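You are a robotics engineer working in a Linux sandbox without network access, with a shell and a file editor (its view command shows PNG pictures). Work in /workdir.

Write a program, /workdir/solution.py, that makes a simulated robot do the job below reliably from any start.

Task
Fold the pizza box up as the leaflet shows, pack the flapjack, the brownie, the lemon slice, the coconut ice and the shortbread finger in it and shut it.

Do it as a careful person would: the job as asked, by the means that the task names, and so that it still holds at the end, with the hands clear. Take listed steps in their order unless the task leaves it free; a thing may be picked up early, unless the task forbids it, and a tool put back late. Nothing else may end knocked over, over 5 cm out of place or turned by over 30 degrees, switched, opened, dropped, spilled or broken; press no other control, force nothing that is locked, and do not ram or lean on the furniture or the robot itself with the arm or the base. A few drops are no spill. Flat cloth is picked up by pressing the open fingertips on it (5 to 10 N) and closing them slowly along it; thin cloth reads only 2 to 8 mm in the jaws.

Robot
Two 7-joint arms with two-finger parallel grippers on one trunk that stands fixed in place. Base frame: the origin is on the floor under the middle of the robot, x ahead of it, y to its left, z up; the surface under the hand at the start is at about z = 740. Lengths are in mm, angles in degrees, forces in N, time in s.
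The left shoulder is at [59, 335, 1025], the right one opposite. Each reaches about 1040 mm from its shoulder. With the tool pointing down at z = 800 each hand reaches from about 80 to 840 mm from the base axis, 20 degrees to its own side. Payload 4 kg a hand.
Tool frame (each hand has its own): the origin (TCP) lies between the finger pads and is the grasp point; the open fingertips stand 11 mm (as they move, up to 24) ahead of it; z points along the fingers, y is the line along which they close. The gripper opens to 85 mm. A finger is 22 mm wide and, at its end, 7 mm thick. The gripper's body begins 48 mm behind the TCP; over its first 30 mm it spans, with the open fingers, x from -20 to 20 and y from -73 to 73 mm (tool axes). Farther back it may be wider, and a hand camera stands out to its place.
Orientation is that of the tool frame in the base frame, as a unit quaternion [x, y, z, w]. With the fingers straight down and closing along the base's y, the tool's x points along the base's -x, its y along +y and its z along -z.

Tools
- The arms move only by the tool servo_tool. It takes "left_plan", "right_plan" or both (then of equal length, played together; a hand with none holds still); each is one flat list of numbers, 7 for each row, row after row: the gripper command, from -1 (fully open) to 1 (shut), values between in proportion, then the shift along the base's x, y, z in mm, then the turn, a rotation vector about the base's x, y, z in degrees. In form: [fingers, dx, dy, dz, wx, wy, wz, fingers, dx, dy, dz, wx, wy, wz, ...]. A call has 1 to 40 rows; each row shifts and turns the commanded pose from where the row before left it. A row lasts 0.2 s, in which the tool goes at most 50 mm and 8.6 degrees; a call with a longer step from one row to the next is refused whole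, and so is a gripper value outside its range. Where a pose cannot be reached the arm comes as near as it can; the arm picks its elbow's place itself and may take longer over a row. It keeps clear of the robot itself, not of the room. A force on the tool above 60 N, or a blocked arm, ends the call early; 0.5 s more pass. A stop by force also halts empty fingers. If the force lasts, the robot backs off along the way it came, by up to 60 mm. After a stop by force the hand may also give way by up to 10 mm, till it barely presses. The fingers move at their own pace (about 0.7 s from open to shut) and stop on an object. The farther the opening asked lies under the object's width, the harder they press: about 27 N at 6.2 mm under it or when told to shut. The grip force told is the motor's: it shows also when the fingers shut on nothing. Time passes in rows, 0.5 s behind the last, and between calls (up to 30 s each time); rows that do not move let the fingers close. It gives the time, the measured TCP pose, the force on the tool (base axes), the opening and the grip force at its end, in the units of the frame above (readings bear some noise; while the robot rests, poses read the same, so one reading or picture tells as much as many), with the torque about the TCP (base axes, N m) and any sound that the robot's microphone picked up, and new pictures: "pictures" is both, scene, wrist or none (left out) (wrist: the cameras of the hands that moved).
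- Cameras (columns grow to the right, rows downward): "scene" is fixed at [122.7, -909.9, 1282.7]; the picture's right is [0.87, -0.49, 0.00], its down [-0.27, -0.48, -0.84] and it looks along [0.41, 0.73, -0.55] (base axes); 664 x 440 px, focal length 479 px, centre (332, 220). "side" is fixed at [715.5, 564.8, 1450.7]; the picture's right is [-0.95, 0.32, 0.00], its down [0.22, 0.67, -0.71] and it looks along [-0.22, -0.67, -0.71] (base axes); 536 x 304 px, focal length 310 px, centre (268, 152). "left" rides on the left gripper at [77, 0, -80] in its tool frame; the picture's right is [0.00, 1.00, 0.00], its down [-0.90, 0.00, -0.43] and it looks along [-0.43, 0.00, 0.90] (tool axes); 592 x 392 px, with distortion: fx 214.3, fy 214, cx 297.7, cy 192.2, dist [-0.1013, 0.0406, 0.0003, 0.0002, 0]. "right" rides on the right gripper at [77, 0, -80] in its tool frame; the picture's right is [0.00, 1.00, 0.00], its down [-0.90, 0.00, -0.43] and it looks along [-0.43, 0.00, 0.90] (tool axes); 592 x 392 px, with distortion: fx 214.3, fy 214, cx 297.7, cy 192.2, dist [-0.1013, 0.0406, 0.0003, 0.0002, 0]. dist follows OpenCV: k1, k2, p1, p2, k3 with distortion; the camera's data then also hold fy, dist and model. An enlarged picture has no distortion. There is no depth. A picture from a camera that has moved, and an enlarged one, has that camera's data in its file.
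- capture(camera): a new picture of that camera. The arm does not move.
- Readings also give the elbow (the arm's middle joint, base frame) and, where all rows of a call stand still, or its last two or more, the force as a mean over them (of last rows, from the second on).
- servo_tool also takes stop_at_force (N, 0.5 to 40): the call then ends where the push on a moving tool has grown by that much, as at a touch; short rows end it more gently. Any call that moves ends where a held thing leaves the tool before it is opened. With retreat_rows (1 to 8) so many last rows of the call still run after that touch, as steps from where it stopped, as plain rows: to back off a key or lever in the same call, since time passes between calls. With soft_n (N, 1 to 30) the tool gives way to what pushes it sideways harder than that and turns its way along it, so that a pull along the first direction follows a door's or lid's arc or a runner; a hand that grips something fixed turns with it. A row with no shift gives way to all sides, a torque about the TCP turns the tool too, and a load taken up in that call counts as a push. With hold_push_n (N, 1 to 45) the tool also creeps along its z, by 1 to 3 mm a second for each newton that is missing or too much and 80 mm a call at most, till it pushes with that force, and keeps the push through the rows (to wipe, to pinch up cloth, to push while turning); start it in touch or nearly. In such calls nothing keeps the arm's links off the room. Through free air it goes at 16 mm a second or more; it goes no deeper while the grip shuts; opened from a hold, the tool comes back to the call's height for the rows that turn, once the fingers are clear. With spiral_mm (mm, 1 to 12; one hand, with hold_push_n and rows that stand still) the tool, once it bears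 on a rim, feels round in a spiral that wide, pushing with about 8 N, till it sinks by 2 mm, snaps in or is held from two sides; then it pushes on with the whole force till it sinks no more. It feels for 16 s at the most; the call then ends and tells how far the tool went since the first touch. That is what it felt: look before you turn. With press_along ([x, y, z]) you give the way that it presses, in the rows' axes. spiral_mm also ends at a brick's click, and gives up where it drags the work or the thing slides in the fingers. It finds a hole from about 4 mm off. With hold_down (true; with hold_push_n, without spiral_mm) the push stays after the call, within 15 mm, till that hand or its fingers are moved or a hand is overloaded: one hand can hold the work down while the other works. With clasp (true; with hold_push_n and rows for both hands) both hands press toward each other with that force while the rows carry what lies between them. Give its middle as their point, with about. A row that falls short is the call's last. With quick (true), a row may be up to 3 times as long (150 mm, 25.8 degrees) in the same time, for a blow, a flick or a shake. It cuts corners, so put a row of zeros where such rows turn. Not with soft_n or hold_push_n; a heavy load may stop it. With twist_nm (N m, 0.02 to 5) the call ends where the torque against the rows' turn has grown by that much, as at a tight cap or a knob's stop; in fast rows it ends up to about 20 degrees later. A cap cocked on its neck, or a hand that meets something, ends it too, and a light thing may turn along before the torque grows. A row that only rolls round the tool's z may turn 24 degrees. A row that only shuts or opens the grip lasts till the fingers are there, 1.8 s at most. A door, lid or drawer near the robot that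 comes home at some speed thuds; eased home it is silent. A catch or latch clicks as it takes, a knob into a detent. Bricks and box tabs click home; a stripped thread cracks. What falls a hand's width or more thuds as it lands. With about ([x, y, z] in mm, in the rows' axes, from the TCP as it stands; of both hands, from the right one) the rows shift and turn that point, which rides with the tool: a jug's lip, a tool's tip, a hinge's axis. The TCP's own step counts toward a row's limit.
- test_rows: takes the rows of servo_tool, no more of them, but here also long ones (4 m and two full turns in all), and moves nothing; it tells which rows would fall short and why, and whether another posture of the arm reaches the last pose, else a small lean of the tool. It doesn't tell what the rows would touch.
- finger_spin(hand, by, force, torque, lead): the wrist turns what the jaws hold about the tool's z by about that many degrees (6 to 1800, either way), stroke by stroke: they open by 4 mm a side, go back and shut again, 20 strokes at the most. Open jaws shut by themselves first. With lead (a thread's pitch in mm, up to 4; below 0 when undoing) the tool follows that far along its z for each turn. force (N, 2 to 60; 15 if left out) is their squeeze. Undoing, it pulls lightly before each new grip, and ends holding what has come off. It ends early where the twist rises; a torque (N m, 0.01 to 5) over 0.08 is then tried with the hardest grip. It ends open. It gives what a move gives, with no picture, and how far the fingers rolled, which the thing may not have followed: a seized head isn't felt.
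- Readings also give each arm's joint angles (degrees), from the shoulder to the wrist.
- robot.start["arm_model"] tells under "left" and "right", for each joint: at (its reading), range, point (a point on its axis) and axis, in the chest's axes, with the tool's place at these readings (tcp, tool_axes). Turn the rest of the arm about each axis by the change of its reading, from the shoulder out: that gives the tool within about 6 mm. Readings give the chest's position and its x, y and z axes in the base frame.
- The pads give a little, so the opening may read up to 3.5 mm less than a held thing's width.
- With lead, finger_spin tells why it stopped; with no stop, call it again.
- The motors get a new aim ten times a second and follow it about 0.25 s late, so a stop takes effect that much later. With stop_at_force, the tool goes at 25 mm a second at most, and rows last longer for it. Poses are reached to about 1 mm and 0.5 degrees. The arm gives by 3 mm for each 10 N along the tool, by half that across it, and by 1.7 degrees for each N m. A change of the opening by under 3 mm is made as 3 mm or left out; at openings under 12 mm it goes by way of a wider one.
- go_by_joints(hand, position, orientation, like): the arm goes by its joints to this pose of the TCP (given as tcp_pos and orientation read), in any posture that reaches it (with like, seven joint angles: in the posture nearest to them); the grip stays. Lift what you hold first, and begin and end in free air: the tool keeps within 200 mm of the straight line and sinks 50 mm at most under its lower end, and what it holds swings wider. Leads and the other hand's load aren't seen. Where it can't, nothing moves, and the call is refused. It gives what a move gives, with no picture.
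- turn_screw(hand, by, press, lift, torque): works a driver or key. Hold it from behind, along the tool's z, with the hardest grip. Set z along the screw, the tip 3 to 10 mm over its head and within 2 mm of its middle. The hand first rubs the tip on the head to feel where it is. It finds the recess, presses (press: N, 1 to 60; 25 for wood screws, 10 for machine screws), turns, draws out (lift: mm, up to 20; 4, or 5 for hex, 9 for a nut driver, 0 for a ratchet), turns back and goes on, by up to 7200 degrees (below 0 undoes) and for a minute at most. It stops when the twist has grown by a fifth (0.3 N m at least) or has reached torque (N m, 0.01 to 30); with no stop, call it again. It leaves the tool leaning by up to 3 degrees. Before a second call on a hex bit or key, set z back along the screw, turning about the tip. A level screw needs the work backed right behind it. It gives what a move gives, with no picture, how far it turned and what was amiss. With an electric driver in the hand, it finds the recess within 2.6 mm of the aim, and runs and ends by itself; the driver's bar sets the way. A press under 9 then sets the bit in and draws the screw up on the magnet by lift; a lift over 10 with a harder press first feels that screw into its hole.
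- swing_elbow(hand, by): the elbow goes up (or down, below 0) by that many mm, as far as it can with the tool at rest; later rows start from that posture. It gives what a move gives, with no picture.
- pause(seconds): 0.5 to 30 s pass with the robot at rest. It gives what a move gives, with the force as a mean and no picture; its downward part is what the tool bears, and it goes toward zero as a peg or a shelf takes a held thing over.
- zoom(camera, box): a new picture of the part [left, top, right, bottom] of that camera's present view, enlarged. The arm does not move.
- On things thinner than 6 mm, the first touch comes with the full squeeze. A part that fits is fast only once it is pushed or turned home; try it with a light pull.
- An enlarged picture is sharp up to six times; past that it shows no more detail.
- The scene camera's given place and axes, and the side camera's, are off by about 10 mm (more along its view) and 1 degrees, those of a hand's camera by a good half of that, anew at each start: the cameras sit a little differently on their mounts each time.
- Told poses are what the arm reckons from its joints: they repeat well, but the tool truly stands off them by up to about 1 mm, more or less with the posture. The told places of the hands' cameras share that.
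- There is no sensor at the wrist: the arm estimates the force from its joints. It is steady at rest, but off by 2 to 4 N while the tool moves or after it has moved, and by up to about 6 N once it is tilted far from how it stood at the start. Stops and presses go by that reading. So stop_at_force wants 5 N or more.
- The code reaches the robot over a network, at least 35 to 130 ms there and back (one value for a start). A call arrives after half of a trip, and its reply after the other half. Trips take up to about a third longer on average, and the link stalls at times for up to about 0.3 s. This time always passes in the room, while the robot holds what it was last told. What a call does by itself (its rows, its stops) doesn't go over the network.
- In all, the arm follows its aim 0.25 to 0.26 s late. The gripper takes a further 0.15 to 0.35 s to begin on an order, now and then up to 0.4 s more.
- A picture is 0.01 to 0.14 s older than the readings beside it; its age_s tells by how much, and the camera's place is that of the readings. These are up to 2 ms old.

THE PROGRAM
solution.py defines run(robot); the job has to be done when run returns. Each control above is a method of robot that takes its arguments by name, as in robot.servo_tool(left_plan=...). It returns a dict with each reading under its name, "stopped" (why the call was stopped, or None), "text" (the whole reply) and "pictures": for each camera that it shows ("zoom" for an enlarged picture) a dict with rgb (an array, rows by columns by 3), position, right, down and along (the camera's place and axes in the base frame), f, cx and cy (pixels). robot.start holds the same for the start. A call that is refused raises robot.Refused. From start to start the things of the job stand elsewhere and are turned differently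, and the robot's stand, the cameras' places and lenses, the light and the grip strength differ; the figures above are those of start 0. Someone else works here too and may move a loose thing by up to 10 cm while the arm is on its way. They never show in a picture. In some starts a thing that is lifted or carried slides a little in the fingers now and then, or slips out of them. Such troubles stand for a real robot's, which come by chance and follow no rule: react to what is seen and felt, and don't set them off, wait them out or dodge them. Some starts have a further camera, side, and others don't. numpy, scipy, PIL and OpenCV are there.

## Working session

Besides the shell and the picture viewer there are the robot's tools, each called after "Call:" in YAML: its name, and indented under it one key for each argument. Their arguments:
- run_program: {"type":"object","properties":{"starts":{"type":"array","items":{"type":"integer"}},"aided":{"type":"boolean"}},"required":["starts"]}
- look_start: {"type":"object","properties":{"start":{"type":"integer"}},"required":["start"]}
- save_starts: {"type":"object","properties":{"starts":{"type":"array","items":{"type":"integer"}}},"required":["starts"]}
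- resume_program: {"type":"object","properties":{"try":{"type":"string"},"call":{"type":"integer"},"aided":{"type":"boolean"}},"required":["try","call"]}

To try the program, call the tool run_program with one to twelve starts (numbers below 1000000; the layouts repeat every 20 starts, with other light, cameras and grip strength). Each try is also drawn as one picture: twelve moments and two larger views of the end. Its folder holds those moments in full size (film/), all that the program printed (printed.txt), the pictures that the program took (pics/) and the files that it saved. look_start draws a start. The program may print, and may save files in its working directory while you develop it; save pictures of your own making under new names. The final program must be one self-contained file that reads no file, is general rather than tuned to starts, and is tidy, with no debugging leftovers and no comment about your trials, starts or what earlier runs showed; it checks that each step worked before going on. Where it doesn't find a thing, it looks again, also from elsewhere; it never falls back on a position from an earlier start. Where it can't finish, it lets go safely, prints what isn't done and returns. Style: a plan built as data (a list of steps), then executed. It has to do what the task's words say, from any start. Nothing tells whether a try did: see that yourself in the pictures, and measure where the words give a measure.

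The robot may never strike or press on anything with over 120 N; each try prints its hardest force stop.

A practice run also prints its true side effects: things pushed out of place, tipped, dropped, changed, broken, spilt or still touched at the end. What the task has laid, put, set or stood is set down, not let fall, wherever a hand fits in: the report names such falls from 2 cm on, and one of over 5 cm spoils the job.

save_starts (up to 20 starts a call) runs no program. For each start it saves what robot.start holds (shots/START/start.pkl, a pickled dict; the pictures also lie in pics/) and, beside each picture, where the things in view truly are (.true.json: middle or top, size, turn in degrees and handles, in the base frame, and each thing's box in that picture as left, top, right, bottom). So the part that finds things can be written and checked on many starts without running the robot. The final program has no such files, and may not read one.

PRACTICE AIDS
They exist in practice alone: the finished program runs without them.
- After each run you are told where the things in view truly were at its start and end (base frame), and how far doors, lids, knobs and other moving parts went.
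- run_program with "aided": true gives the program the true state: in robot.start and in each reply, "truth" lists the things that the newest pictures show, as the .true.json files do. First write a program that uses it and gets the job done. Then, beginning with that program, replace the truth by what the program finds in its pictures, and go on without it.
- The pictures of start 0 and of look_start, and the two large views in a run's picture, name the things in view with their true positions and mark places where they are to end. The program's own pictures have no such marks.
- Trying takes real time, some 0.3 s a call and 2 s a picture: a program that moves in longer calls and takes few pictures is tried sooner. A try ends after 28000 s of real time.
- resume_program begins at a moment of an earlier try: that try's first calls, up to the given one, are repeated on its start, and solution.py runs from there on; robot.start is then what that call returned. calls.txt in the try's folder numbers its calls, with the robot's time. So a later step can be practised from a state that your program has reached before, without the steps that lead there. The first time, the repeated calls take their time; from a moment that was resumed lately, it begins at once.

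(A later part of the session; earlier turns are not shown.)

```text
truly, at the start (base frame, mm): pizza box middle [538.0, -177.0, 741.0], turned 155.0 degrees; flapjack middle [542.0, 126.0, 749.0], turned 30.0 degrees; pizza box inside top [537.0, -178.0, 743.0], turned 155.0 degrees; brownie middle [400.0, 29.0, 750.0], turned 32.0 degrees; lemon slice middle [660.0, 71.0, 750.0], turned 120.0 degrees; coconut ice middle [396.0, 157.0, 750.0], turned -68.0 degrees; shortbread finger middle [646.0, 167.0, 748.0], turned -131.0 degrees; pizza box right side middle [433.0, -129.0, 741.0], turned to 0.0 degrees (shut 90.0, open 0.0); pizza box back wall middle [488.0, -287.0, 741.0], turned to -0.0 degrees (shut 90.0, open 0.0); pizza box front wall middle [588.0, -67.0, 741.0], turned to -0.0 degrees (shut 90.0, open 0.0); pizza box left side middle [643.0, -225.0, 741.0], turned to 0.0 degrees (shut 90.0, open 0.0); pizza box right back ear middle [383.0, -238.0, 741.0], turned to 0.0 degrees (shut 90.0, open 0.0); pizza box wall top middle [599.0, -42.0, 741.0], turned to -0.0 degrees (shut 90.0, open 0.0); pizza box right front ear middle [483.0, -17.0, 741.0], turned to -0.0 degrees (shut 90.0, open 0.0); pizza box left back ear middle [593.0, -334.0, 741.0], turned to 0.0 degrees (shut 90.0, open 0.0); pizza box inner wall middle [610.0, -17.0, 741.0], turned to 0.0 degrees (shut 90.0, open 0.0)
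truly, at the end (base frame, mm): pizza box middle [457.0, -116.0, 741.0], turned 165.0 degrees; flapjack middle [482.0, -163.0, 752.0], turned 75.0 degrees; pizza box inside top [457.0, -118.0, 743.0], turned 165.0 degrees; brownie middle [409.0, -160.0, 753.0], turned -14.0 degrees; lemon slice middle [501.0, -92.0, 753.0], turned 75.0 degrees; coconut ice middle [437.0, -56.0, 753.0], turned -15.0 degrees; shortbread finger middle [423.0, -104.0, 751.0], turned -15.0 degrees; pizza box wall top middle [481.0, -26.0, 790.0], turned to 79.8 degrees (shut 90.0, open 0.0); pizza box front wall middle [482.0, -22.0, 766.0], turned to 89.5 degrees (shut 90.0, open 0.0); pizza box inner wall middle [480.0, -29.0, 767.0], turned to 99.2 degrees (shut 90.0, open 0.0); pizza box lid flap middle [478.0, -36.0, 767.0], turned to 101.6 degrees (shut 90.0, open 0.0); pizza box right front ear middle [421.0, -10.0, 766.0], turned to 89.6 degrees (shut 90.0, open 0.0); pizza box back wall middle [432.0, -209.0, 766.0], turned to 90.7 degrees (shut 90.0, open 0.0); pizza box left front ear middle [541.0, -42.0, 766.0], turned to 89.6 degrees (shut 90.0, open 0.0); pizza box right back ear middle [371.0, -185.0, 766.0], turned to 99.1 degrees (shut 90.0, open 0.0); pizza box lid middle [456.0, -120.0, 788.0], turned to 90.4 degrees (shut 90.0, open 0.0)
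truly, parts that move: pizza box right side turns from 90 (shut) to 0 (open) degrees: 0 at the start, 0 to 143.7 on the way, 89.4 at the end; pizza box back wall turns from 90 (shut) to 0 (open) degrees: -0 at the start, -0.2 to 90.7 on the way, 90.7 at the end; pizza box front wall turns from 90 (shut) to 0 (open) degrees: -0 at the start, -0 to 92.5 on the way, 89.5 at the end; pizza box left side turns from 90 (shut) to 0 (open) degrees: 0 at the start, 0 to 144.9 on the way, 89.3 at the end; pizza box right back ear turns from 90 (shut) to 0 (open) degrees: 0 at the start, -21.3 to 169.7 on the way, 99.1 at the end; pizza box wall top turns from 90 (shut) to 0 (open) degrees: -0 at the start, -0 to 98.2 on the way, 79.8 at the end; pizza box right front ear turns from 90 (shut) to 0 (open) degrees: -0 at the start, -21.4 to 146.5 on the way, 89.6 at the end; pizza box left back ear turns from 90 (shut) to 0 (open) degrees: 0 at the start, -24.4 to 162.1 on the way, 95.1 at the end
The box is folded, packed and shut.

start 56: the program ran to its end; ended at 764 s after 459 calls; force stops 0; side effects: wj shortbread broken; picture: runs/093_start56/film.png
truly, at the start (base frame, mm): pizza box middle [427.0, -295.0, 741.0], turned -176.0 degrees; flapjack middle [625.0, -96.0, 749.0], turned -177.0 degrees; pizza box inside top [427.0, -297.0, 743.0], turned -176.0 degrees; brownie middle [475.0, 204.0, 750.0], turned -2.0 degrees; lemon slice middle [590.0, 62.0, 750.0], turned -37.0 degrees; coconut ice middle [458.0, 42.0, 750.0], turned 46.0 degrees; shortbread finger middle [351.0, 108.0, 748.0], turned -14.0 degrees; pizza box left side middle [542.0, -288.0, 741.0], turned to 0.0 degrees (shut 90.0, open 0.0); pizza box left front ear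 middle [534.0, -166.0, 741.0], turned to -0.0 degrees (shut 90.0, open 0.0); pizza box front wall middle [419.0, -175.0, 741.0], turned to -0.0 degrees (shut 90.0, open 0.0); pizza box wall top middle [418.0, -147.0, 741.0], turned to -0.0 degrees (shut 90.0, open 0.0); pizza box inner wall middle [416.0, -120.0, 741.0], turned to 0.0 degrees (shut 90.0, open 0.0); pizza box left back ear middle [550.0, -408.0, 741.0], turned to 0.0 degrees (shut 90.0, open 0.0); pizza box back wall middle [435.0, -416.0, 741.0], turned to -0.0 degrees (shut 90.0, open 0.0); pizza box right side middle [312.0, -302.0, 741.0], turned to 0.0 degrees (shut 90.0, open 0.0); pizza box right front ear middle [304.0, -180.0, 741.0], turned to -0.0 degrees (shut 90.0, open 0.0)
truly, at the end (base frame, mm): pizza box middle [461.0, -117.0, 741.0], turned 167.0 degrees; flapjack middle [487.0, -166.0, 752.0], turned 78.0 degrees; pizza box inside top [461.0, -119.0, 743.0], turned 167.0 degrees; brownie middle [414.0, -161.0, 753.0], turned -12.0 degrees; lemon slice middle [503.0, -93.0, 753.0], turned -103.0 degrees; coconut ice middle [437.0, -60.0, 753.0], turned -13.0 degrees; shortbread finger middle [426.0, -108.0, 751.0], turned -13.0 degrees; pizza box wall top middle [482.0, -26.0, 790.0], turned to 80.4 degrees (shut 90.0, open 0.0); pizza box front wall middle [482.0, -23.0, 766.0], turned to 89.5 degrees (shut 90.0, open 0.0); pizza box inner wall middle [481.0, -30.0, 767.0], turned to 98.6 degrees (shut 90.0, open 0.0); pizza box right front ear middle [421.0, -12.0, 766.0], turned to 89.6 degrees (shut 90.0, open 0.0); pizza box lid flap middle [479.0, -38.0, 765.0], turned to 102.9 degrees (shut 90.0, open 0.0); pizza box back wall middle [439.0, -211.0, 766.0], turned to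 90.7 degrees (shut 90.0, open 0.0); pizza box right back ear middle [378.0, -191.0, 766.0], turned to 96.9 degrees (shut 90.0, open 0.0); pizza box left front ear middle [543.0, -40.0, 766.0], turned to 89.6 degrees (shut 90.0, open 0.0); pizza box lid middle [460.0, -122.0, 787.0], turned to 91.0 degrees (shut 90.0, open 0.0)
truly, parts that move: pizza box left side turns from 90 (shut) to 0 (open) degrees: 0 at the start, -0.1 to 146.5 on the way, 89.5 at the end; pizza box left front ear turns from 90 (shut) to 0 (open) degrees: -0 at the start, -27.9 to 147.2 on the way, 89.6 at the end; pizza box front wall turns from 90 (shut) to 0 (open) degrees: -0 at the start, -0 to 92.5 on the way, 89.5 at the end; pizza box wall top turns from 90 (shut) to 0 (open) degrees: -0 at the start, -0 to 97.8 on the way, 80.4 at the end; pizza box inner wall turns from 90 (shut) to 0 (open) degrees: 0 at the start, 0 to 108.9 on the way, 98.6 at the end; pizza box left back ear turns from 90 (shut) to 0 (open) degrees: 0 at the start, -27.9 to 163.5 on the way, 96 at the end; pizza box back wall turns from 90 (shut) to 0 (open) degrees: -0 at the start, -0 to 90.7 on the way, 90.7 at the end; pizza box right side turns from 90 (shut) to 0 (open) degrees: 0 at the start, 0 to 144.5 on the way, 89.5 at the end
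The box is folded, packed and shut.

start 59: the program ran to its end; ended at 846 s after 528 calls; force stops 0; side effects: wj shortbread broken; picture: runs/093_start59/film.png
truly, at the start (base frame, mm): pizza box middle [501.0, -216.0, 741.0], turned 144.0 degrees; flapjack middle [643.0, 120.0, 749.0], turned 128.0 degrees; pizza box inside top [500.0, -217.0, 743.0], turned 144.0 degrees; brownie middle [486.0, 177.0, 750.0], turned 118.0 degrees; lemon slice middle [635.0, 43.0, 750.0], turned 168.0 degrees; coconut ice middle [379.0, 22.0, 750.0], turned 40.0 degrees; shortbread finger middle [375.0, 132.0, 748.0], turned 99.0 degrees; pizza box front wall middle [571.0, -117.0, 741.0], turned to -0.0 degrees (shut 90.0, open 0.0); pizza box right side middle [407.0, -148.0, 741.0], turned to 0.0 degrees (shut 90.0, open 0.0); pizza box wall top middle [587.0, -95.0, 741.0], turned to -0.0 degrees (shut 90.0, open 0.0); pizza box left side middle [595.0, -283.0, 741.0], turned to 0.0 degrees (shut 90.0, open 0.0); pizza box right front ear middle [478.0, -49.0, 741.0], turned to -0.0 degrees (shut 90.0, open 0.0); pizza box inner wall middle [603.0, -73.0, 741.0], turned to 0.0 degrees (shut 90.0, open 0.0); pizza box back wall middle [431.0, -314.0, 741.0], turned to -0.0 degrees (shut 90.0, open 0.0); pizza box left front ear middle [666.0, -183.0, 741.0], turned to -0.0 degrees (shut 90.0, open 0.0); pizza box right back ear middle [337.0, -246.0, 741.0], turned to 0.0 degrees (shut 90.0, open 0.0)
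truly, at the end (base frame, mm): pizza box middle [455.0, -117.0, 741.0], turned 165.0 degrees; flapjack middle [481.0, -167.0, 752.0], turned 76.0 degrees; pizza box inside top [455.0, -119.0, 743.0], turned 165.0 degrees; brownie middle [408.0, -161.0, 753.0], turned 76.0 degrees; lemon slice middle [499.0, -93.0, 753.0], turned 76.0 degrees; coconut ice middle [433.0, -58.0, 753.0], turned -15.0 degrees; shortbread finger middle [421.0, -107.0, 751.0], turned 165.0 degrees; pizza box wall top middle [479.0, -27.0, 790.0], turned to 80.0 degrees (shut 90.0, open 0.0); pizza box front wall middle [480.0, -24.0, 766.0], turned to 89.5 degrees (shut 90.0, open 0.0); pizza box inner wall middle [478.0, -30.0, 767.0], turned to 99.0 degrees (shut 90.0, open 0.0); pizza box lid flap middle [477.0, -37.0, 766.0], turned to 100.8 degrees (shut 90.0, open 0.0); pizza box right front ear middle [419.0, -11.0, 766.0], turned to 89.6 degrees (shut 90.0, open 0.0); pizza box back wall middle [431.0, -210.0, 766.0], turned to 90.7 degrees (shut 90.0, open 0.0); pizza box left front ear middle [540.0, -43.0, 766.0], turned to 89.6 degrees (shut 90.0, open 0.0); pizza box right back ear middle [370.0, -187.0, 766.0], turned to 98.4 degrees (shut 90.0, open 0.0); pizza box lid middle [454.0, -121.0, 787.0], turned to 90.8 degrees (shut 90.0, open 0.0)
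truly, parts that move: pizza box front wall turns from 90 (shut) to 0 (open) degrees: -0 at the start, -0 to 93.2 on the way, 89.5 at the end; pizza box right side turns from 90 (shut) to 0 (open) degrees: 0 at the start, 0 to 144 on the way, 89.5 at the end; pizza box wall top turns from 90 (shut) to 0 (open) degrees: -0 at the start, -0 to 97.7 on the way, 80 at the end; pizza box left side turns from 90 (shut) to 0 (open) degrees: 0 at the start, 0 to 146.7 on the way, 89.6 at the end; pizza box right front ear turns from 90 (shut) to 0 (open) degrees: -0 at the start, -22 to 147.2 on the way, 89.6 at the end; pizza box inner wall turns from 90 (shut) to 0 (open) degrees: 0 at the start, 0 to 108.9 on the way, 99 at the end; pizza box back wall turns from 90 (shut) to 0 (open) degrees: -0 at the start, -0 to 90.7 on the way, 90.7 at the end; pizza box left front ear turns from 90 (shut) to 0 (open) degrees: -0 at the start, -27.9 to 147.6 on the way, 89.6 at the end
The box is folded, packed and shut.

start 61: the program ran to its end; ended at 795 s after 477 calls; force stops 0; side effects: none; picture: runs/093_start61/film.png
truly, at the start (base frame, mm): pizza box middle [454.0, -235.0, 741.0], turned 165.0 degrees; flapjack middle [423.0, 115.0, 749.0], turned 143.0 degrees; pizza box inside top [453.0, -236.0, 743.0], turned 165.0 degrees; brownie middle [509.0, 140.0, 750.0], turned -15.0 degrees; lemon slice middle [590.0, 168.0, 750.0], turned 149.0 degrees; coconut ice middle [619.0, 32.0, 750.0], turned 169.0 degrees; shortbread finger middle [377.0, 26.0, 748.0], turned 173.0 degrees; pizza box left side middle [565.0, -265.0, 741.0], turned to 0.0 degrees (shut 90.0, open 0.0); pizza box front wall middle [485.0, -118.0, 741.0], turned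 to -0.0 degrees (shut 90.0, open 0.0); pizza box back wall middle [422.0, -351.0, 741.0], turned to -0.0 degrees (shut 90.0, open 0.0); pizza box left front ear middle [597.0, -147.0, 741.0], turned to -0.0 degrees (shut 90.0, open 0.0); pizza box wall top middle [492.0, -92.0, 741.0], turned to -0.0 degrees (shut 90.0, open 0.0); pizza box right side middle [342.0, -205.0, 741.0], turned to 0.0 degrees (shut 90.0, open 0.0); pizza box left back ear middle [534.0, -381.0, 741.0], turned to 0.0 degrees (shut 90.0, open 0.0); pizza box inner wall middle [499.0, -66.0, 741.0], turned to 0.0 degrees (shut 90.0, open 0.0); pizza box right front ear middle [374.0, -86.0, 741.0], turned to -0.0 degrees (shut 90.0, open 0.0)
truly, at the end (base frame, mm): pizza box middle [457.0, -118.0, 741.0], turned 164.0 degrees; flapjack middle [481.0, -169.0, 752.0], turned 75.0 degrees; pizza box inside top [456.0, -120.0, 743.0], turned 164.0 degrees; brownie middle [409.0, -161.0, 753.0], turned -15.0 degrees; lemon slice middle [502.0, -96.0, 753.0], turned 74.0 degrees; coconut ice middle [437.0, -58.0, 753.0], turned 164.0 degrees; shortbread finger middle [422.0, -108.0, 751.0], turned 164.0 degrees; pizza box wall top middle [483.0, -28.0, 790.0], turned to 80.9 degrees (shut 90.0, open 0.0); pizza box front wall middle [483.0, -25.0, 766.0], turned to 89.5 degrees (shut 90.0, open 0.0); pizza box inner wall middle [481.0, -32.0, 767.0], turned to 98.2 degrees (shut 90.0, open 0.0); pizza box right front ear middle [422.0, -11.0, 766.0], turned to 89.6 degrees (shut 90.0, open 0.0); pizza box lid flap middle [480.0, -38.0, 764.0], turned to 100.0 degrees (shut 90.0, open 0.0); pizza box back wall middle [430.0, -210.0, 766.0], turned to 90.7 degrees (shut 90.0, open 0.0); pizza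 box left front ear middle [542.0, -45.0, 766.0], turned to 89.6 degrees (shut 90.0, open 0.0); pizza box right back ear middle [370.0, -186.0, 766.0], turned to 97.8 degrees (shut 90.0, open 0.0); pizza box left back ear middle [494.0, -223.0, 766.0], turned to 95.9 degrees (shut 90.0, open 0.0)
truly, parts that move: pizza box left side turns from 90 (shut) to 0 (open) degrees: 0 at the start, -0.1 to 146.4 on the way, 89.6 at the end; pizza box front wall turns from 90 (shut) to 0 (open) degrees: -0 at the start, -0 to 92.6 on the way, 89.5 at the end; pizza box back wall turns from 90 (shut) to 0 (open) degrees: -0 at the start, -0.2 to 90.7 on the way, 90.7 at the end; pizza box left front ear turns from 90 (shut) to 0 (open) degrees: -0 at the start, -27.9 to 149.4 on the way, 89.6 at the end; pizza box wall top turns from 90 (shut) to 0 (open) degrees: -0 at the start, -0 to 98 on the way, 80.9 at the end; pizza box right side turns from 90 (shut) to 0 (open) degrees: 0 at the start, 0 to 143.9 on the way, 89.6 at the end; pizza box left back ear turns from 90 (shut) to 0 (open) degrees: 0 at the start, -27.9 to 162.9 on the way, 95.9 at the end; pizza box inner wall turns from 90 (shut) to 0 (open) degrees: 0 at the start, 0 to 108.8 on the way, 98.2 at the end
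The box is folded, packed and shut.

start 62: the program ran to its end; ended at 804 s after 473 calls; force stops 0; side effects: none; picture: runs/093_start62/film.png
truly, at the start (base frame, mm): pizza box middle [432.0, -161.0, 741.0], turned 163.0 degrees; flapjack middle [315.0, 26.0, 749.0], turned -152.0 degrees; pizza box inside top [432.0, -162.0, 743.0], turned 163.0 degrees; brownie middle [492.0, 114.0, 750.0], turned 98.0 degrees; lemon slice middle [572.0, 176.0, 750.0], turned 33.0 degrees; coconut ice middle [593.0, 68.0, 750.0], turned 129.0 degrees; shortbread finger middle [375.0, 211.0, 748.0], turned 78.0 degrees; pizza box left front ear middle [578.0, -76.0, 741.0], turned to -0.0 degrees (shut 90.0, open 0.0); pizza box left side middle [543.0, -194.0, 741.0], turned to 0.0 degrees (shut 90.0, open 0.0); pizza box front wall middle [467.0, -45.0, 741.0], turned to -0.0 degrees (shut 90.0, open 0.0); pizza box wall top middle [474.0, -19.0, 741.0], turned to -0.0 degrees (shut 90.0, open 0.0); pizza box inner wall middle [482.0, 7.0, 741.0], turned to 0.0 degrees (shut 90.0, open 0.0); box leaflet middle [770.0, -198.0, 873.0], turned -86.0 degrees; pizza box left back ear middle [509.0, -309.0, 741.0], turned to 0.0 degrees (shut 90.0, open 0.0); pizza box back wall middle [398.0, -277.0, 741.0], turned to -0.0 degrees (shut 90.0, open 0.0); pizza box right front ear middle [356.0, -11.0, 741.0], turned to -0.0 degrees (shut 90.0, open 0.0)
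truly, at the end (base frame, mm): pizza box middle [457.0, -118.0, 741.0], turned 165.0 degrees; flapjack middle [480.0, -167.0, 752.0], turned -105.0 degrees; pizza box inside top [457.0, -120.0, 743.0], turned 165.0 degrees; brownie middle [408.0, -162.0, 753.0], turned 75.0 degrees; lemon slice middle [501.0, -93.0, 753.0], turned 75.0 degrees; coconut ice middle [435.0, -58.0, 753.0], turned 165.0 degrees; pizza box wall top middle [482.0, -28.0, 790.0], turned to 80.9 degrees (shut 90.0, open 0.0); pizza box front wall middle [483.0, -25.0, 766.0], turned to 89.5 degrees (shut 90.0, open 0.0); pizza box inner wall middle [481.0, -31.0, 767.0], turned to 98.2 degrees (shut 90.0, open 0.0); pizza box right front ear middle [422.0, -11.0, 766.0], turned to 89.6 degrees (shut 90.0, open 0.0); pizza box lid flap middle [479.0, -39.0, 764.0], turned to 101.5 degrees (shut 90.0, open 0.0); pizza box back wall middle [432.0, -211.0, 766.0], turned to 90.7 degrees (shut 90.0, open 0.0); pizza box left front ear middle [542.0, -44.0, 766.0], turned to 89.6 degrees (shut 90.0, open 0.0); pizza box right back ear middle [371.0, -187.0, 766.0], turned to 97.7 degrees (shut 90.0, open 0.0); pizza box left back ear middle [496.0, -223.0, 766.0], turned to 95.3 degrees (shut 90.0, open 0.0); pizza box lid middle [456.0, -122.0, 786.0], turned to 91.3 degrees (shut 90.0, open 0.0)
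truly, parts that move: pizza box left front ear turns from 90 (shut) to 0 (open) degrees: -0 at the start, -27.9 to 146.2 on the way, 89.6 at the end; pizza box left side turns from 90 (shut) to 0 (open) degrees: 0 at the start, 0 to 146.4 on the way, 89.5 at the end; pizza box front wall turns from 90 (shut) to 0 (open) degrees: -0 at the start, -0 to 92.5 on the way, 89.5 at the end; pizza box wall top turns from 90 (shut) to 0 (open) degrees: -0 at the start, -0 to 97.8 on the way, 80.9 at the end; pizza box inner wall turns from 90 (shut) to 0 (open) degrees: 0 at the start, 0 to 108.8 on the way, 98.2 at the end; pizza box left back ear turns from 90 (shut) to 0 (open) degrees: 0 at the start, -27.9 to 161.3 on the way, 95.3 at the end; pizza box back wall turns from 90 (shut) to 0 (open) degrees: -0 at the start, -0.2 to 90.7 on the way, 90.7 at the end; pizza box right front ear turns from 90 (shut) to 0 (open) degrees: -0 at the start, -25.5 to 146.9 on the way, 89.6 at the end
The box is folded, packed and shut.

start 63: the program ran to its end; ended at 745 s after 444 calls; force stops 0; side effects: none; picture: runs/093_start63/film.png
truly, at the start (base frame, mm): pizza box middle [534.0, -236.0, 741.0], turned 166.0 degrees; flapjack middle [433.0, 209.0, 749.0], turned 133.0 degrees; pizza box inside top [534.0, -237.0, 743.0], turned 166.0 degrees; brownie middle [416.0, 49.0, 750.0], turned 81.0 degrees; lemon slice middle [648.0, 91.0, 750.0], turned -141.0 degrees; coconut ice middle [353.0, -31.0, 750.0], turned 80.0 degrees; shortbread finger middle [537.0, 83.0, 748.0], turned -62.0 degrees; pizza box right side middle [422.0, -209.0, 741.0], turned to 0.0 degrees (shut 90.0, open 0.0); pizza box front wall middle [563.0, -118.0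, 741.0], turned to -0.0 degrees (shut 90.0, open 0.0); pizza box back wall middle [506.0, -353.0, 741.0], turned to -0.0 degrees (shut 90.0, open 0.0); pizza box right front ear middle [451.0, -90.0, 741.0], turned to -0.0 degrees (shut 90.0, open 0.0); pizza box right back ear middle [394.0, -325.0, 741.0], turned to 0.0 degrees (shut 90.0, open 0.0); pizza box wall top middle [569.0, -92.0, 741.0], turned to -0.0 degrees (shut 90.0, open 0.0); pizza box left side middle [647.0, -263.0, 741.0], turned to 0.0 degrees (shut 90.0, open 0.0); pizza box inner wall middle [576.0, -66.0, 741.0], turned to 0.0 degrees (shut 90.0, open 0.0); pizza box left back ear middle [618.0, -380.0, 741.0], turned to 0.0 degrees (shut 90.0, open 0.0)
truly, at the end (base frame, mm): pizza box middle [455.0, -116.0, 741.0], turned 164.0 degrees; flapjack middle [478.0, -166.0, 752.0], turned 74.0 degrees; pizza box inside top [455.0, -118.0, 743.0], turned 164.0 degrees; brownie middle [406.0, -158.0, 753.0], turned 74.0 degrees; lemon slice middle [501.0, -91.0, 753.0], turned -106.0 degrees; coconut ice middle [435.0, -56.0, 753.0], turned -16.0 degrees; shortbread finger middle [420.0, -104.0, 751.0], turned -16.0 degrees; pizza box wall top middle [481.0, -26.0, 790.0], turned to 80.6 degrees (shut 90.0, open 0.0); pizza box front wall middle [482.0, -23.0, 766.0], turned to 89.5 degrees (shut 90.0, open 0.0); pizza box inner wall middle [480.0, -30.0, 767.0], turned to 98.4 degrees (shut 90.0, open 0.0); pizza box lid flap middle [478.0, -37.0, 765.0], turned to 102.9 degrees (shut 90.0, open 0.0); pizza box right front ear middle [421.0, -9.0, 766.0], turned to 89.6 degrees (shut 90.0, open 0.0); pizza box back wall middle [429.0, -208.0, 766.0], turned to 90.8 degrees (shut 90.0,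 open 0.0); pizza box left front ear middle [541.0, -43.0, 766.0], turned to 89.6 degrees (shut 90.0, open 0.0); pizza box right back ear middle [368.0, -184.0, 766.0], turned to 98.0 degrees (shut 90.0, open 0.0); pizza box lid middle [454.0, -120.0, 787.0], turned to 90.9 degrees (shut 90.0, open 0.0)
truly, parts that move: pizza box right side turns from 90 (shut) to 0 (open) degrees: 0 at the start, 0 to 144.1 on the way, 89.5 at the end; pizza box front wall turns from 90 (shut) to 0 (open) degrees: -0 at the start, -0 to 92.9 on the way, 89.5 at the end; pizza box back wall turns from 90 (shut) to 0 (open) degrees: -0 at the start, -0.1 to 90.8 on the way, 90.8 at the end; pizza box right front ear turns from 90 (shut) to 0 (open) degrees: -0 at the start, -22.4 to 147.3 on the way, 89.6 at the end; pizza box right back ear turns from 90 (shut) to 0 (open) degrees: 0 at the start, -22.3 to 167.3 on the way, 98 at the end; pizza box wall top turns from 90 (shut) to 0 (open) degrees: -0 at the start, -0 to 98 on the way, 80.6 at the end; pizza box left side turns from 90 (shut) to 0 (open) degrees: 0 at the start, -0.1 to 144.5 on the way, 89.5 at the end; pizza box inner wall turns from 90 (shut) to 0 (open) degrees: 0 at the start, 0 to 109.1 on the way, 98.4 at the end
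The box is folded, packed and shut.

start 64: the program ran to its end; ended at 752 s after 444 calls; force stops 0; side effects: none; picture: runs/093_start64/film.png
truly, at the start (base frame, mm): pizza box middle [472.0, -356.0, 741.0], turned -167.0 degrees; flapjack middle [444.0, 73.0, 749.0], turned -97.0 degrees; pizza box inside top [472.0, -358.0, 743.0], turned -167.0 degrees; brownie middle [407.0, -18.0, 750.0], turned 64.0 degrees; lemon slice middle [608.0, -7.0, 750.0], turned 78.0 degrees; coconut ice middle [376.0, 164.0, 750.0], turned -22.0 degrees; shortbread finger middle [332.0, -23.0, 748.0], turned -123.0 degrees; pizza box left side middle [585.0, -330.0, 741.0], turned to 0.0 degrees (shut 90.0, open 0.0); pizza box front wall middle [444.0, -238.0, 741.0], turned to -0.0 degrees (shut 90.0, open 0.0); pizza box left front ear middle [557.0, -210.0, 741.0], turned to -0.0 degrees (shut 90.0, open 0.0); pizza box back wall middle [500.0, -474.0, 741.0], turned to -0.0 degrees (shut 90.0, open 0.0); pizza box left back ear middle [612.0, -447.0, 741.0], turned to 0.0 degrees (shut 90.0, open 0.0); pizza box wall top middle [438.0, -212.0, 741.0], turned to -0.0 degrees (shut 90.0, open 0.0); pizza box right side middle [359.0, -382.0, 741.0], turned to 0.0 degrees (shut 90.0, open 0.0); pizza box inner wall middle [432.0, -186.0, 741.0], turned to 0.0 degrees (shut 90.0, open 0.0); box leaflet middle [799.0, -397.0, 873.0], turned -98.0 degrees
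truly, at the end (base frame, mm): pizza box middle [455.0, -116.0, 741.0], turned 164.0 degrees; flapjack middle [480.0, -165.0, 752.0], turned -106.0 degrees; pizza box inside top [455.0, -117.0, 743.0], turned 164.0 degrees; brownie middle [407.0, -158.0, 753.0], turned -15.0 degrees; lemon slice middle [499.0, -93.0, 753.0], turned 74.0 degrees; coconut ice middle [436.0, -56.0, 753.0], turned -16.0 degrees; shortbread finger middle [422.0, -104.0, 751.0], turned -16.0 degrees; pizza box wall top middle [480.0, -26.0, 790.0], turned to 80.7 degrees (shut 90.0, open 0.0); pizza box front wall middle [481.0, -23.0, 766.0], turned to 89.5 degrees (shut 90.0, open 0.0); pizza box inner wall middle [479.0, -29.0, 767.0], turned to 98.4 degrees (shut 90.0, open 0.0); pizza box right front ear middle [420.0, -9.0, 766.0], turned to 89.6 degrees (shut 90.0, open 0.0); pizza box lid flap middle [477.0, -37.0, 765.0], turned to 102.9 degrees (shut 90.0, open 0.0); pizza box back wall middle [430.0, -209.0, 766.0], turned to 90.7 degrees (shut 90.0, open 0.0); pizza box left front ear middle [540.0, -42.0, 766.0], turned to 89.6 degrees (shut 90.0, open 0.0); pizza box right back ear middle [369.0, -185.0, 766.0], turned to 96.7 degrees (shut 90.0, open 0.0); pizza box left back ear middle [494.0, -220.0, 766.0], turned to 96.6 degrees (shut 90.0, open 0.0)
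truly, parts that move: pizza box left side turns from 90 (shut) to 0 (open) degrees: 0 at the start, 0 to 146.9 on the way, 89.5 at the end; pizza box front wall turns from 90 (shut) to 0 (open) degrees: -0 at the start, -0 to 92.2 on the way, 89.5 at the end; pizza box left front ear turns from 90 (shut) to 0 (open) degrees: -0 at the start, -28.8 to 148.6 on the way, 89.6 at the end; pizza box back wall turns from 90 (shut) to 0 (open) degrees: -0 at the start, -0 to 90.7 on the way, 90.7 at the end; pizza box left back ear turns from 90 (shut) to 0 (open) degrees: 0 at the start, -28.7 to 164.5 on the way, 96.6 at the end; pizza box wall top turns from 90 (shut) to 0 (open) degrees: -0 at the start, -0 to 97.6 on the way, 80.7 at the end; pizza box right side turns from 90 (shut) to 0 (open) degrees: 0 at the start, 0 to 144.2 on the way, 89.5 at the end; pizza box inner wall turns from 90 (shut) to 0 (open) degrees: 0 at the start, 0 to 109.5 on the way, 98.4 at the end
The box is folded, packed and shut.

start 77: the program ran to its end; ended at 785 s after 445 calls; force stops 0; side effects: none; picture: runs/093_start77/film.png
truly, at the start (base frame, mm): pizza box middle [396.0, -184.0, 741.0], turned -179.0 degrees; flapjack middle [294.0, 90.0, 749.0], turned -89.0 degrees; pizza box inside top [396.0, -186.0, 743.0], turned -179.0 degrees; brownie middle [559.0, 270.0, 750.0], turned 154.0 degrees; lemon slice middle [491.0, 137.0, 750.0], turned 53.0 degrees; coconut ice middle [552.0, 31.0, 750.0], turned -61.0 degrees; shortbread finger middle [317.0, 230.0, 748.0], turned 95.0 degrees; pizza box left side middle [512.0, -183.0, 741.0], turned to 0.0 degrees (shut 90.0, open 0.0); pizza box left front ear middle [511.0, -61.0, 741.0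], turned to -0.0 degrees (shut 90.0, open 0.0); pizza box left back ear middle [513.0, -303.0, 741.0], turned to 0.0 degrees (shut 90.0, open 0.0); pizza box front wall middle [395.0, -63.0, 741.0], turned to -0.0 degrees (shut 90.0, open 0.0); pizza box back wall middle [398.0, -305.0, 741.0], turned to -0.0 degrees (shut 90.0, open 0.0); box leaflet middle [791.0, -171.0, 873.0], turned -88.0 degrees; pizza box wall top middle [395.0, -36.0, 741.0], turned to -0.0 degrees (shut 90.0, open 0.0); pizza box inner wall middle [395.0, -9.0, 741.0], turned to 0.0 degrees (shut 90.0, open 0.0); pizza box right side middle [281.0, -185.0, 741.0], turned to 0.0 degrees (shut 90.0, open 0.0)
truly, at the end (base frame, mm): pizza box middle [458.0, -115.0, 741.0], turned 165.0 degrees; flapjack middle [483.0, -166.0, 752.0], turned 75.0 degrees; pizza box inside top [457.0, -117.0, 743.0], turned 165.0 degrees; brownie middle [411.0, -158.0, 753.0], turned 75.0 degrees; lemon slice middle [502.0, -93.0, 753.0], turned 75.0 degrees; coconut ice middle [437.0, -56.0, 753.0], turned -17.0 degrees; shortbread finger middle [426.0, -104.0, 751.0], turned -15.0 degrees; pizza box wall top middle [482.0, -25.0, 790.0], turned to 80.7 degrees (shut 90.0, open 0.0); pizza box front wall middle [483.0, -22.0, 766.0], turned to 89.5 degrees (shut 90.0, open 0.0); pizza box inner wall middle [481.0, -29.0, 767.0], turned to 98.4 degrees (shut 90.0, open 0.0); pizza box right front ear middle [422.0, -9.0, 766.0], turned to 89.6 degrees (shut 90.0, open 0.0); pizza box lid flap middle [479.0, -36.0, 764.0], turned to 102.6 degrees (shut 90.0, open 0.0); pizza box back wall middle [432.0, -208.0, 766.0], turned to 90.7 degrees (shut 90.0, open 0.0); pizza box left front ear middle [543.0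, -42.0, 766.0], turned to 89.6 degrees (shut 90.0, open 0.0); pizza box right back ear middle [371.0, -186.0, 766.0], turned to 96.1 degrees (shut 90.0, open 0.0); pizza box lid middle [457.0, -120.0, 786.0], turned to 91.2 degrees (shut 90.0, open 0.0)
truly, parts that move: pizza box left side turns from 90 (shut) to 0 (open) degrees: 0 at the start, -0.1 to 146.9 on the way, 89.6 at the end; pizza box left front ear turns from 90 (shut) to 0 (open) degrees: -0 at the start, -28.7 to 147.4 on the way, 89.6 at the end; pizza box left back ear turns from 90 (shut) to 0 (open) degrees: 0 at the start, -28.7 to 165.5 on the way, 97.2 at the end; pizza box front wall turns from 90 (shut) to 0 (open) degrees: -0 at the start, -0 to 92.3 on the way, 89.5 at the end; pizza box back wall turns from 90 (shut) to 0 (open) degrees: -0 at the start, -0.2 to 90.7 on the way, 90.7 at the end; pizza box wall top turns from 90 (shut) to 0 (open) degrees: -0 at the start, -0 to 97.9 on the way, 80.7 at the end; pizza box inner wall turns from 90 (shut) to 0 (open) degrees: 0 at the start, 0 to 108.5 on the way, 98.4 at the end; pizza box right side turns from 90 (shut) to 0 (open) degrees: 0 at the start, 0 to 145.6 on the way, 89.5 at the end
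The box is folded, packed and shut.

start 72: the program ran to its end; ended at 773 s after 454 calls; force stops 0; side effects: none; picture: runs/093_start72/film.png
truly, at the start (base frame, mm): pizza box middle [480.0, -235.0, 741.0], turned 178.0 degrees; flapjack middle [657.0, 53.0, 749.0], turned 13.0 degrees; pizza box inside top [480.0, -237.0, 743.0], turned 178.0 degrees; brownie middle [453.0, 40.0, 750.0], turned 95.0 degrees; lemon slice middle [566.0, 110.0, 750.0], turned -98.0 degrees; coconut ice middle [386.0, 58.0, 750.0], turned -154.0 degrees; shortbread finger middle [538.0, 38.0, 748.0], turned -163.0 degrees; pizza box back wall middle [476.0, -356.0, 741.0], turned to -0.0 degrees (shut 90.0, open 0.0); pizza box left side middle [595.0, -239.0, 741.0], turned to 0.0 degrees (shut 90.0, open 0.0); pizza box right side middle [364.0, -232.0, 741.0], turned to 0.0 degrees (shut 90.0, open 0.0); pizza box inner wall middle [485.0, -60.0, 741.0], turned to 0.0 degrees (shut 90.0, open 0.0); pizza box front wall middle [483.0, -115.0, 741.0], turned to -0.0 degrees (shut 90.0, open 0.0); pizza box left back ear middle [591.0, -359.0, 741.0], turned to 0.0 degrees (shut 90.0, open 0.0); pizza box right back ear middle [361.0, -352.0, 741.0], turned to 0.0 degrees (shut 90.0, open 0.0); pizza box wall top middle [484.0, -87.0, 741.0], turned to -0.0 degrees (shut 90.0, open 0.0); pizza box left front ear middle [599.0, -117.0, 741.0], turned to -0.0 degrees (shut 90.0, open 0.0)
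truly, at the end (base frame, mm): pizza box middle [460.0, -120.0, 741.0], turned 167.0 degrees; flapjack middle [486.0, -168.0, 752.0], turned -102.0 degrees; pizza box inside top [460.0, -121.0, 743.0], turned 167.0 degrees; brownie middle [414.0, -165.0, 753.0], turned 78.0 degrees; lemon slice middle [504.0, -95.0, 753.0], turned -103.0 degrees; coconut ice middle [436.0, -60.0, 753.0], turned 168.0 degrees; shortbread finger middle [425.0, -111.0, 751.0], turned 168.0 degrees; pizza box wall top middle [480.0, -28.0, 790.0], turned to 80.9 degrees (shut 90.0, open 0.0); pizza box front wall middle [481.0, -25.0, 766.0], turned to 89.5 degrees (shut 90.0, open 0.0); pizza box inner wall middle [480.0, -32.0, 767.0], turned to 98.1 degrees (shut 90.0, open 0.0); pizza box lid flap middle [478.0, -39.0, 765.0], turned to 101.9 degrees (shut 90.0, open 0.0); pizza box right front ear middle [419.0, -15.0, 766.0], turned to 89.6 degrees (shut 90.0, open 0.0); pizza box back wall middle [439.0, -214.0, 766.0], turned to 90.7 degrees (shut 90.0, open 0.0); pizza box right back ear middle [377.0, -193.0, 766.0], turned to 97.1 degrees (shut 90.0, open 0.0); pizza box left front ear middle [541.0, -42.0, 766.0], turned to 89.6 degrees (shut 90.0, open 0.0); pizza box lid middle [459.0, -124.0, 787.0], turned to 91.0 degrees (shut 90.0, open 0.0)
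truly, parts that move: pizza box back wall turns from 90 (shut) to 0 (open) degrees: -0 at the start, -0.2 to 90.7 on the way, 90.7 at the end; pizza box left side turns from 90 (shut) to 0 (open) degrees: 0 at the start, 0 to 147.4 on the way, 89.5 at the end; pizza box right side turns from 90 (shut) to 0 (open) degrees: 0 at the start, 0 to 143.4 on the way, 89.5 at the end; pizza box inner wall turns from 90 (shut) to 0 (open) degrees: 0 at the start, 0 to 108.6 on the way, 98.1 at the end; pizza box front wall turns from 90 (shut) to 0 (open) degrees: -0 at the start, -0 to 92.7 on the way, 89.5 at the end; pizza box left back ear turns from 90 (shut) to 0 (open) degrees: 0 at the start, -31 to 162 on the way, 95 at the end; pizza box right back ear turns from 90 (shut) to 0 (open) degrees: 0 at the start, -20.4 to 165.6 on the way, 97.1 at the end; pizza box wall top turns from 90 (shut) to 0 (open) degrees: -0 at the start, -0 to 98.3 on the way, 80.9 at the end
The box is folded, packed and shut.
```

```bash
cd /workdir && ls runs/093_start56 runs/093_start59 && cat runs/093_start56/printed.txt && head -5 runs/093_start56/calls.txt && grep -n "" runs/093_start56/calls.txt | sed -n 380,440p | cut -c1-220
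```

```text
runs/093_start56:
calls.txt
film
film.png
pics
printed.txt
solution.py

runs/093_start59:
calls.txt
film
film.png
pics
printed.txt
solution.py
The box is folded, packed and shut.
1 4.1 s go_by_joints
2 10.2 s go_by_joints
3 10.3 s capture
4 10.4 s capture
5 12.8 s servo_tool
380:380 643.1 s servo_tool
381:381 644.9 s servo_tool
382:382 645.6 s servo_tool
383:383 646.4 s servo_tool
384:384 647.1 s servo_tool
385:385 647.9 s servo_tool
386:386 649.7 s servo_tool
387:387 651.7 s servo_tool
388:388 652.4 s servo_tool
389:389 653.2 s servo_tool
390:390 654.0 s servo_tool
391:391 654.7 s servo_tool
392:392 656.5 s servo_tool
393:393 657.9 s servo_tool
394:394 658.9 s servo_tool
395:395 660.8 s servo_tool
396:396 660.9 s capture
397:397 663.0 s servo_tool
398:398 663.1 s capture
399:399 666.5 s servo_tool
400:400 666.6 s capture
401:401 669.3 s servo_tool
402:402 669.4 s capture
403:403 677.7 s servo_tool
404:404 677.8 s capture
405:405 679.0 s servo_tool
406:406 679.0 s capture
407:407 680.3 s servo_tool
408:408 682.5 s servo_tool
409:409 683.2 s servo_tool
410:410 684.0 s servo_tool
411:411 684.8 s servo_tool
412:412 685.6 s servo_tool
413:413 687.4 s servo_tool
414:414 689.6 s servo_tool
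415:415 693.1 s servo_tool
416:416 693.2 s capture
417:417 693.3 s capture
418:418 695.0 s servo_tool
419:419 696.4 s servo_tool
420:420 698.0 s servo_tool
421:421 699.7 s servo_tool
422:422 699.8 s capture
423:423 701.8 s servo_tool
424:424 701.8 s capture
425:425 701.9 s capture
426:426 703.3 s servo_tool
427:427 703.4 s capture
428:428 703.4 s capture
429:429 705.5 s servo_tool
430:430 708.1 s servo_tool
431:431 709.5 s servo_tool
432:432 711.4 s servo_tool
433:433 712.4 s servo_tool
434:434 714.2 s servo_tool
435:435 716.1 s servo_tool
436:436 716.1 s capture
437:437 716.2 s capture
438:438 719.8 s servo_tool
439:439 720.6 s servo_tool
440:440 720.6 s capture
```

```bash
cd /workdir && cat src/a_base.py
```

```text
"""Fold a pizza box, pack five cakes in it and shut it.

The job is the list PLAN at the end of this file. Each step has an action and a check; a step whose
check fails is repeated. Everything is located with the two hand cameras, by fitting a hinged model
of the card to its outline against the table top.

Box frame: the origin is on the table under the middle of the base, +y points to the lid, +x to the
box's right side. The box is folded with its right side towards the robot, where flaps can hang over
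the table's edge and a finger can get under them. Lengths are in mm, angles in degrees.
"""
import itertools
import re
from dataclasses import dataclass, field, replace
from typing import Callable

import cv2
import numpy as np
from scipy.optimize import linear_sum_assignment
from scipy.spatial.transform import Rotation

TABLE = 740.0
SHOULDERS = {"left": (59.0, 335.0, 1025.0), "right": (59.0, -335.0, 1025.0)}
WRIST_BACK = 309.0  # from the TCP back to the wrist's centre
REACH = (270.0, 715.0)  # of the wrist's centre from its shoulder
ELBOW_SWING = np.array([0.4, -0.15, 1, 0, -0.7, -0.1, 0.4])  # how the joints turn when only the elbow moves
ELBOW_RANGE = (-50, 45)  # of the third joint
PLATFORM = (235.0, -500.0)  # short of this x and y, the robot's platform keeps a finger from going deep
NEAREST_TIP = 187.0  # the least x of a fingertip there


class Failed(Exception):
    """Something could not be done or found."""


# ---------------------------------------------------------------------------------------------
# Geometry
# ---------------------------------------------------------------------------------------------

def vec(*values):
    return np.array(values, float)


UP = vec(0, 0, 1)


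def unit(v):
    v = np.asarray(v, float)
    return v / np.linalg.norm(v)


def cos(degrees):
    return np.cos(np.radians(degrees))


def sin(degrees):
    return np.sin(np.radians(degrees))


def bearing(v):
    return float(np.degrees(np.arctan2(v[1], v[0])))


def wrap(degrees, period=360):
    return (degrees + period / 2) % period - period / 2


def turn(rotation_vector):
    return Rotation.from_rotvec(rotation_vector, degrees=True).as_matrix()


def spin(degrees):
    return turn(UP * degrees)


def turn_between(first, second):
    return Rotation.from_matrix(second @ first.T).as_rotvec(degrees=True)


def steps(start, end, size=8):
    """Evenly spaced values from start to end, at most `size` apart."""
    return list(np.linspace(start, end, int(np.ceil(abs(end - start) / size)) + 1))


def tilt_towards(axis):
    """The rotation vector that brings a downward tool axis onto `axis`."""
    normal = np.cross(-UP, axis)
    size = np.linalg.norm(normal)
    return normal / size * np.degrees(np.arctan2(size, -axis[2])) if size > 1e-9 else normal


def tool_axes(tilt, azimuth):
    """A downward tool with its camera towards `azimuth`, tilted by a rotation vector."""
    return turn(tilt) @ spin(azimuth) @ np.diag([1.0, -1.0, -1.0])


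def leaning(lean_x, lean_y, azimuth):
    """A downward tool whose wrist leans by these tangents."""
    return tool_axes(tilt_towards(unit([-lean_x, -lean_y, -1])), azimuth)


def tip_length(width):
    """How far the fingertips stand ahead of the TCP at this opening."""
    return float(np.interp(width, [0, 20, 40, 60, 70, 85], [24, 23.8, 22.3, 19, 16.5, 11]))


# ---------------------------------------------------------------------------------------------
# Arms
# ---------------------------------------------------------------------------------------------

@dataclass
class Pose:
    """A waypoint of the TCP. What is None stays as it is; it takes at least `rows` rows."""
    place: np.ndarray = None
    axes: np.ndarray = None
    width: float = None
    rows: int = 1

    def tip(self):
        return self.place + tip_length(self.width) * self.axes[:, 2]

    def shifted(self, by):
        return replace(self, place=self.place + by)

    def slow(self, rows):
        return replace(self, rows=rows)


class Hand:
    """One arm: its commanded pose, its newest readings and its ways of moving."""

    def __init__(self, robot, name):
        self.robot, self.name = robot, name
        self.reply = robot.start
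        self.width = self.read("width")
        self.holding = False
        self.sync()

    def read(self, reading):
        return np.array(self.reply[f"{self.name}_{reading}"], float)

    def sync(self):
        """Take the measured pose as the commanded one."""
        self.place = self.read("tcp_pos")
        self.axes = Rotation.from_quat(self.read("orientation")).as_matrix()

    def move(self, *path, **options):
        return move_hands({self: path}, **options)

    def grip(self, width, rows=3):
        self.move(Pose(width=width), Pose(rows=rows))

    def press(self, force, rows=4):
        """Push down with this force, and go on pushing until the hand is next moved."""
        for _ in range(3):
            self.holding = True
            reply = self.move(Pose(rows=rows), hold_push_n=force, hold_down=True, press_along=[0, 0, -1])
            if self.read("ft_force")[2] > force / 2:
                return reply
        raise Failed(f"the {self.name} hand finds nothing to press on")

    def let_go(self, way=(0, 0, 40), width=None):
        """End a push. The commanded pose lay inside the work, so it is read anew in free air."""
        if self.holding:
            self.move(Pose(self.place + way, width=width, rows=3), slack=45)
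            self.sync()
            self.holding = False

    def go_by_joints(self, place, axes, like):
        """Go to a pose in the posture nearest to the joint angles `like`. Tells whether there was a way."""
        orientation = Rotation.from_matrix(axes).as_quat().tolist()
        try:
            self.reply = self.robot.go_by_joints(hand=self.name, position=place.tolist(), orientation=orientation,
                                                 like=like.tolist())
        except self.robot.Refused:
            return False
        self.sync()
        return True

    def set_elbow(self, third_joint):
        """Swing the elbow round until the third joint is near this angle. Below 0 it points outwards."""
        joints = self.read("joint angles")
        if joints[5] < 0:  # the wrist has flipped over
            joints[4:] = wrap(joints[4] + 180), -joints[5], wrap(joints[6] + 180)
        self.go_by_joints(self.place, self.axes, joints + ELBOW_SWING * (third_joint - joints[2]))

    def mend_posture(self):
        """Undo a flip of the wrist or a drift of the elbow, with which the arm would run into its stops."""
        joints = self.read("joint angles")
        if joints[5] < 0 or not ELBOW_RANGE[0] < joints[2] < ELBOW_RANGE[1]:
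            self.set_elbow(-30)

    def within_reach(self, pose):
        """The pose, leaned about the fingertips until the wrist is where the arm can have it."""
        axes, tip, length = pose.axes, pose.tip(), tip_length(pose.width)
        for _ in range(35):
            wrist = tip - (length + WRIST_BACK) * axes[:, 2]
            arm = wrist - SHOULDERS[self.name]
            beyond = np.linalg.norm(arm) - np.clip(np.linalg.norm(arm), *REACH)
            if not beyond:
                break
            axes = turn(unit(np.cross(-beyond * arm, axes[:, 2]))) @ axes
        return replace(pose, place=tip - length * axes[:, 2], axes=axes)

    def roll(self, place, axes):
        """The camera's azimuth, unwrapped so that the last joint's stop is never crossed."""
        tilt = tilt_towards(axes[:, 2])
        azimuth = bearing(turn(-tilt) @ axes[:, 0])
        shoulder = bearing(SHOULDERS[self.name] - (place - WRIST_BACK * axes[:, 2])) % 360
        first = shoulder - 14 if self.name == "left" else shoulder - 338
        return first + (azimuth - first) % 360

    def travel(self, pose, height=130):
        """Rise to `height` over the table, cross over while turning, and come down on `pose`."""
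        self.let_go()
        if (np.linalg.norm(pose.place - self.place) < 3 and np.linalg.norm(turn_between(self.axes, pose.axes)) < 1
                and pose.width == self.width):
            return
        start, end = self.place.copy(), pose.place.copy()
        start[2], end[2] = max(start[2], TABLE + height), max(end[2], TABLE + height)
        tilts = tilt_towards(self.axes[:, 2]), tilt_towards(pose.axes[:, 2])
        rolls = self.roll(start, self.axes), self.roll(end, pose.axes)
        swing = np.hypot(rolls[1] - rolls[0], np.linalg.norm(tilts[1] - tilts[0]))
        count = int(np.ceil(max(swing / 7.5, np.linalg.norm(end - start) / 44, 1)))
        path = [Pose(start)]
        for t in np.arange(1, count + 1) / count:
            axes = tool_axes(tilts[0] + (tilts[1] - tilts[0]) * t, rolls[0] + (rolls[1] - rolls[0]) * t)
            path.append(Pose(start + (end - start) * t, axes, pose.width))
        if end[2] > pose.place[2] and pose.width < self.width:
            self.move(*path)  # the arm plans a whole call for the opening that it starts with
            path = []
        self.move(*path, pose)
        if np.linalg.norm(self.read("tcp_pos") - self.place) > 3:
            self.sync()
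            self.move(pose)


def plan_rows(paths, step):
    """Rows for each hand, all in time with each other, and the waypoint that each row heads for."""
    rows, heading = {hand: [] for hand in paths}, []
    ends = {hand: Pose(hand.place, hand.axes, hand.width) for hand in paths}
    for index, poses in enumerate(zip(*paths.values())):
        legs, count = {}, 1
        for hand, pose in zip(paths, poses):
            old = ends[hand]
            new = ends[hand] = Pose(old.place if pose.place is None else pose.place,
                                    old.axes if pose.axes is None else pose.axes,
                                    old.width if pose.width is None else pose.width)
            shift, rotation = legs[hand] = new.place - old.place, turn_between(old.axes, new.axes)
            needed = max(np.linalg.norm(shift) / step, np.linalg.norm(rotation) / 8)
            count = max(count, pose.rows, int(np.ceil(needed)))
        for hand, (shift, rotation) in legs.items():
            fingers = np.clip(1 - 2 * ends[hand].width / 85, -1, 1)
            rows[hand] += [[fingers, *(shift / count), *(rotation / count)]] * count
        heading += [index] * count
    return rows, heading, ends


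def move_hands(paths, step=45, slack=25, **options):
    """Take hands along paths of equally many waypoints. Returns the last reply."""
    robot = next(iter(paths)).robot
    for _ in range(8):
        rows, heading, ends = plan_rows(paths, step)
        for first in range(0, len(heading), 40):
            plans = {f"{hand.name}_plan": np.ravel(rows[hand][first:first + 40]).tolist() for hand in paths}
            reply = robot.servo_tool(**plans, **options)
            if reply["stopped"]:
                break
        for hand, end in ends.items():
            hand.reply, hand.place, hand.axes, hand.width = reply, end.place, end.axes, end.width
            if reply["stopped"] or "hold_push_n" in options or re.search(f"{hand.name} hand.*short by", reply["text"]):
                hand.sync()
        if not reply["stopped"]:
            break
        if "held thing" not in reply["stopped"]:
            raise Failed(reply["stopped"])
        if options:
            return reply
        # Open fingers that come off the card count as a lost load; the way is simply taken up again.
        row = re.search(r"row (\d+)", reply["stopped"])
        reached = heading[min(first + int(row.group(1)) - 1, len(heading) - 1)] if row else heading[-1]
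        paths = {hand: [*path[reached:], ends[hand]] for hand, path in paths.items()}
    for hand, end in ends.items():
        if np.linalg.norm(hand.read("tcp_pos") - end.place) > slack:
            hand.sync()
            raise Failed(f"the {hand.name} hand fell short of its goal")
    return reply
```

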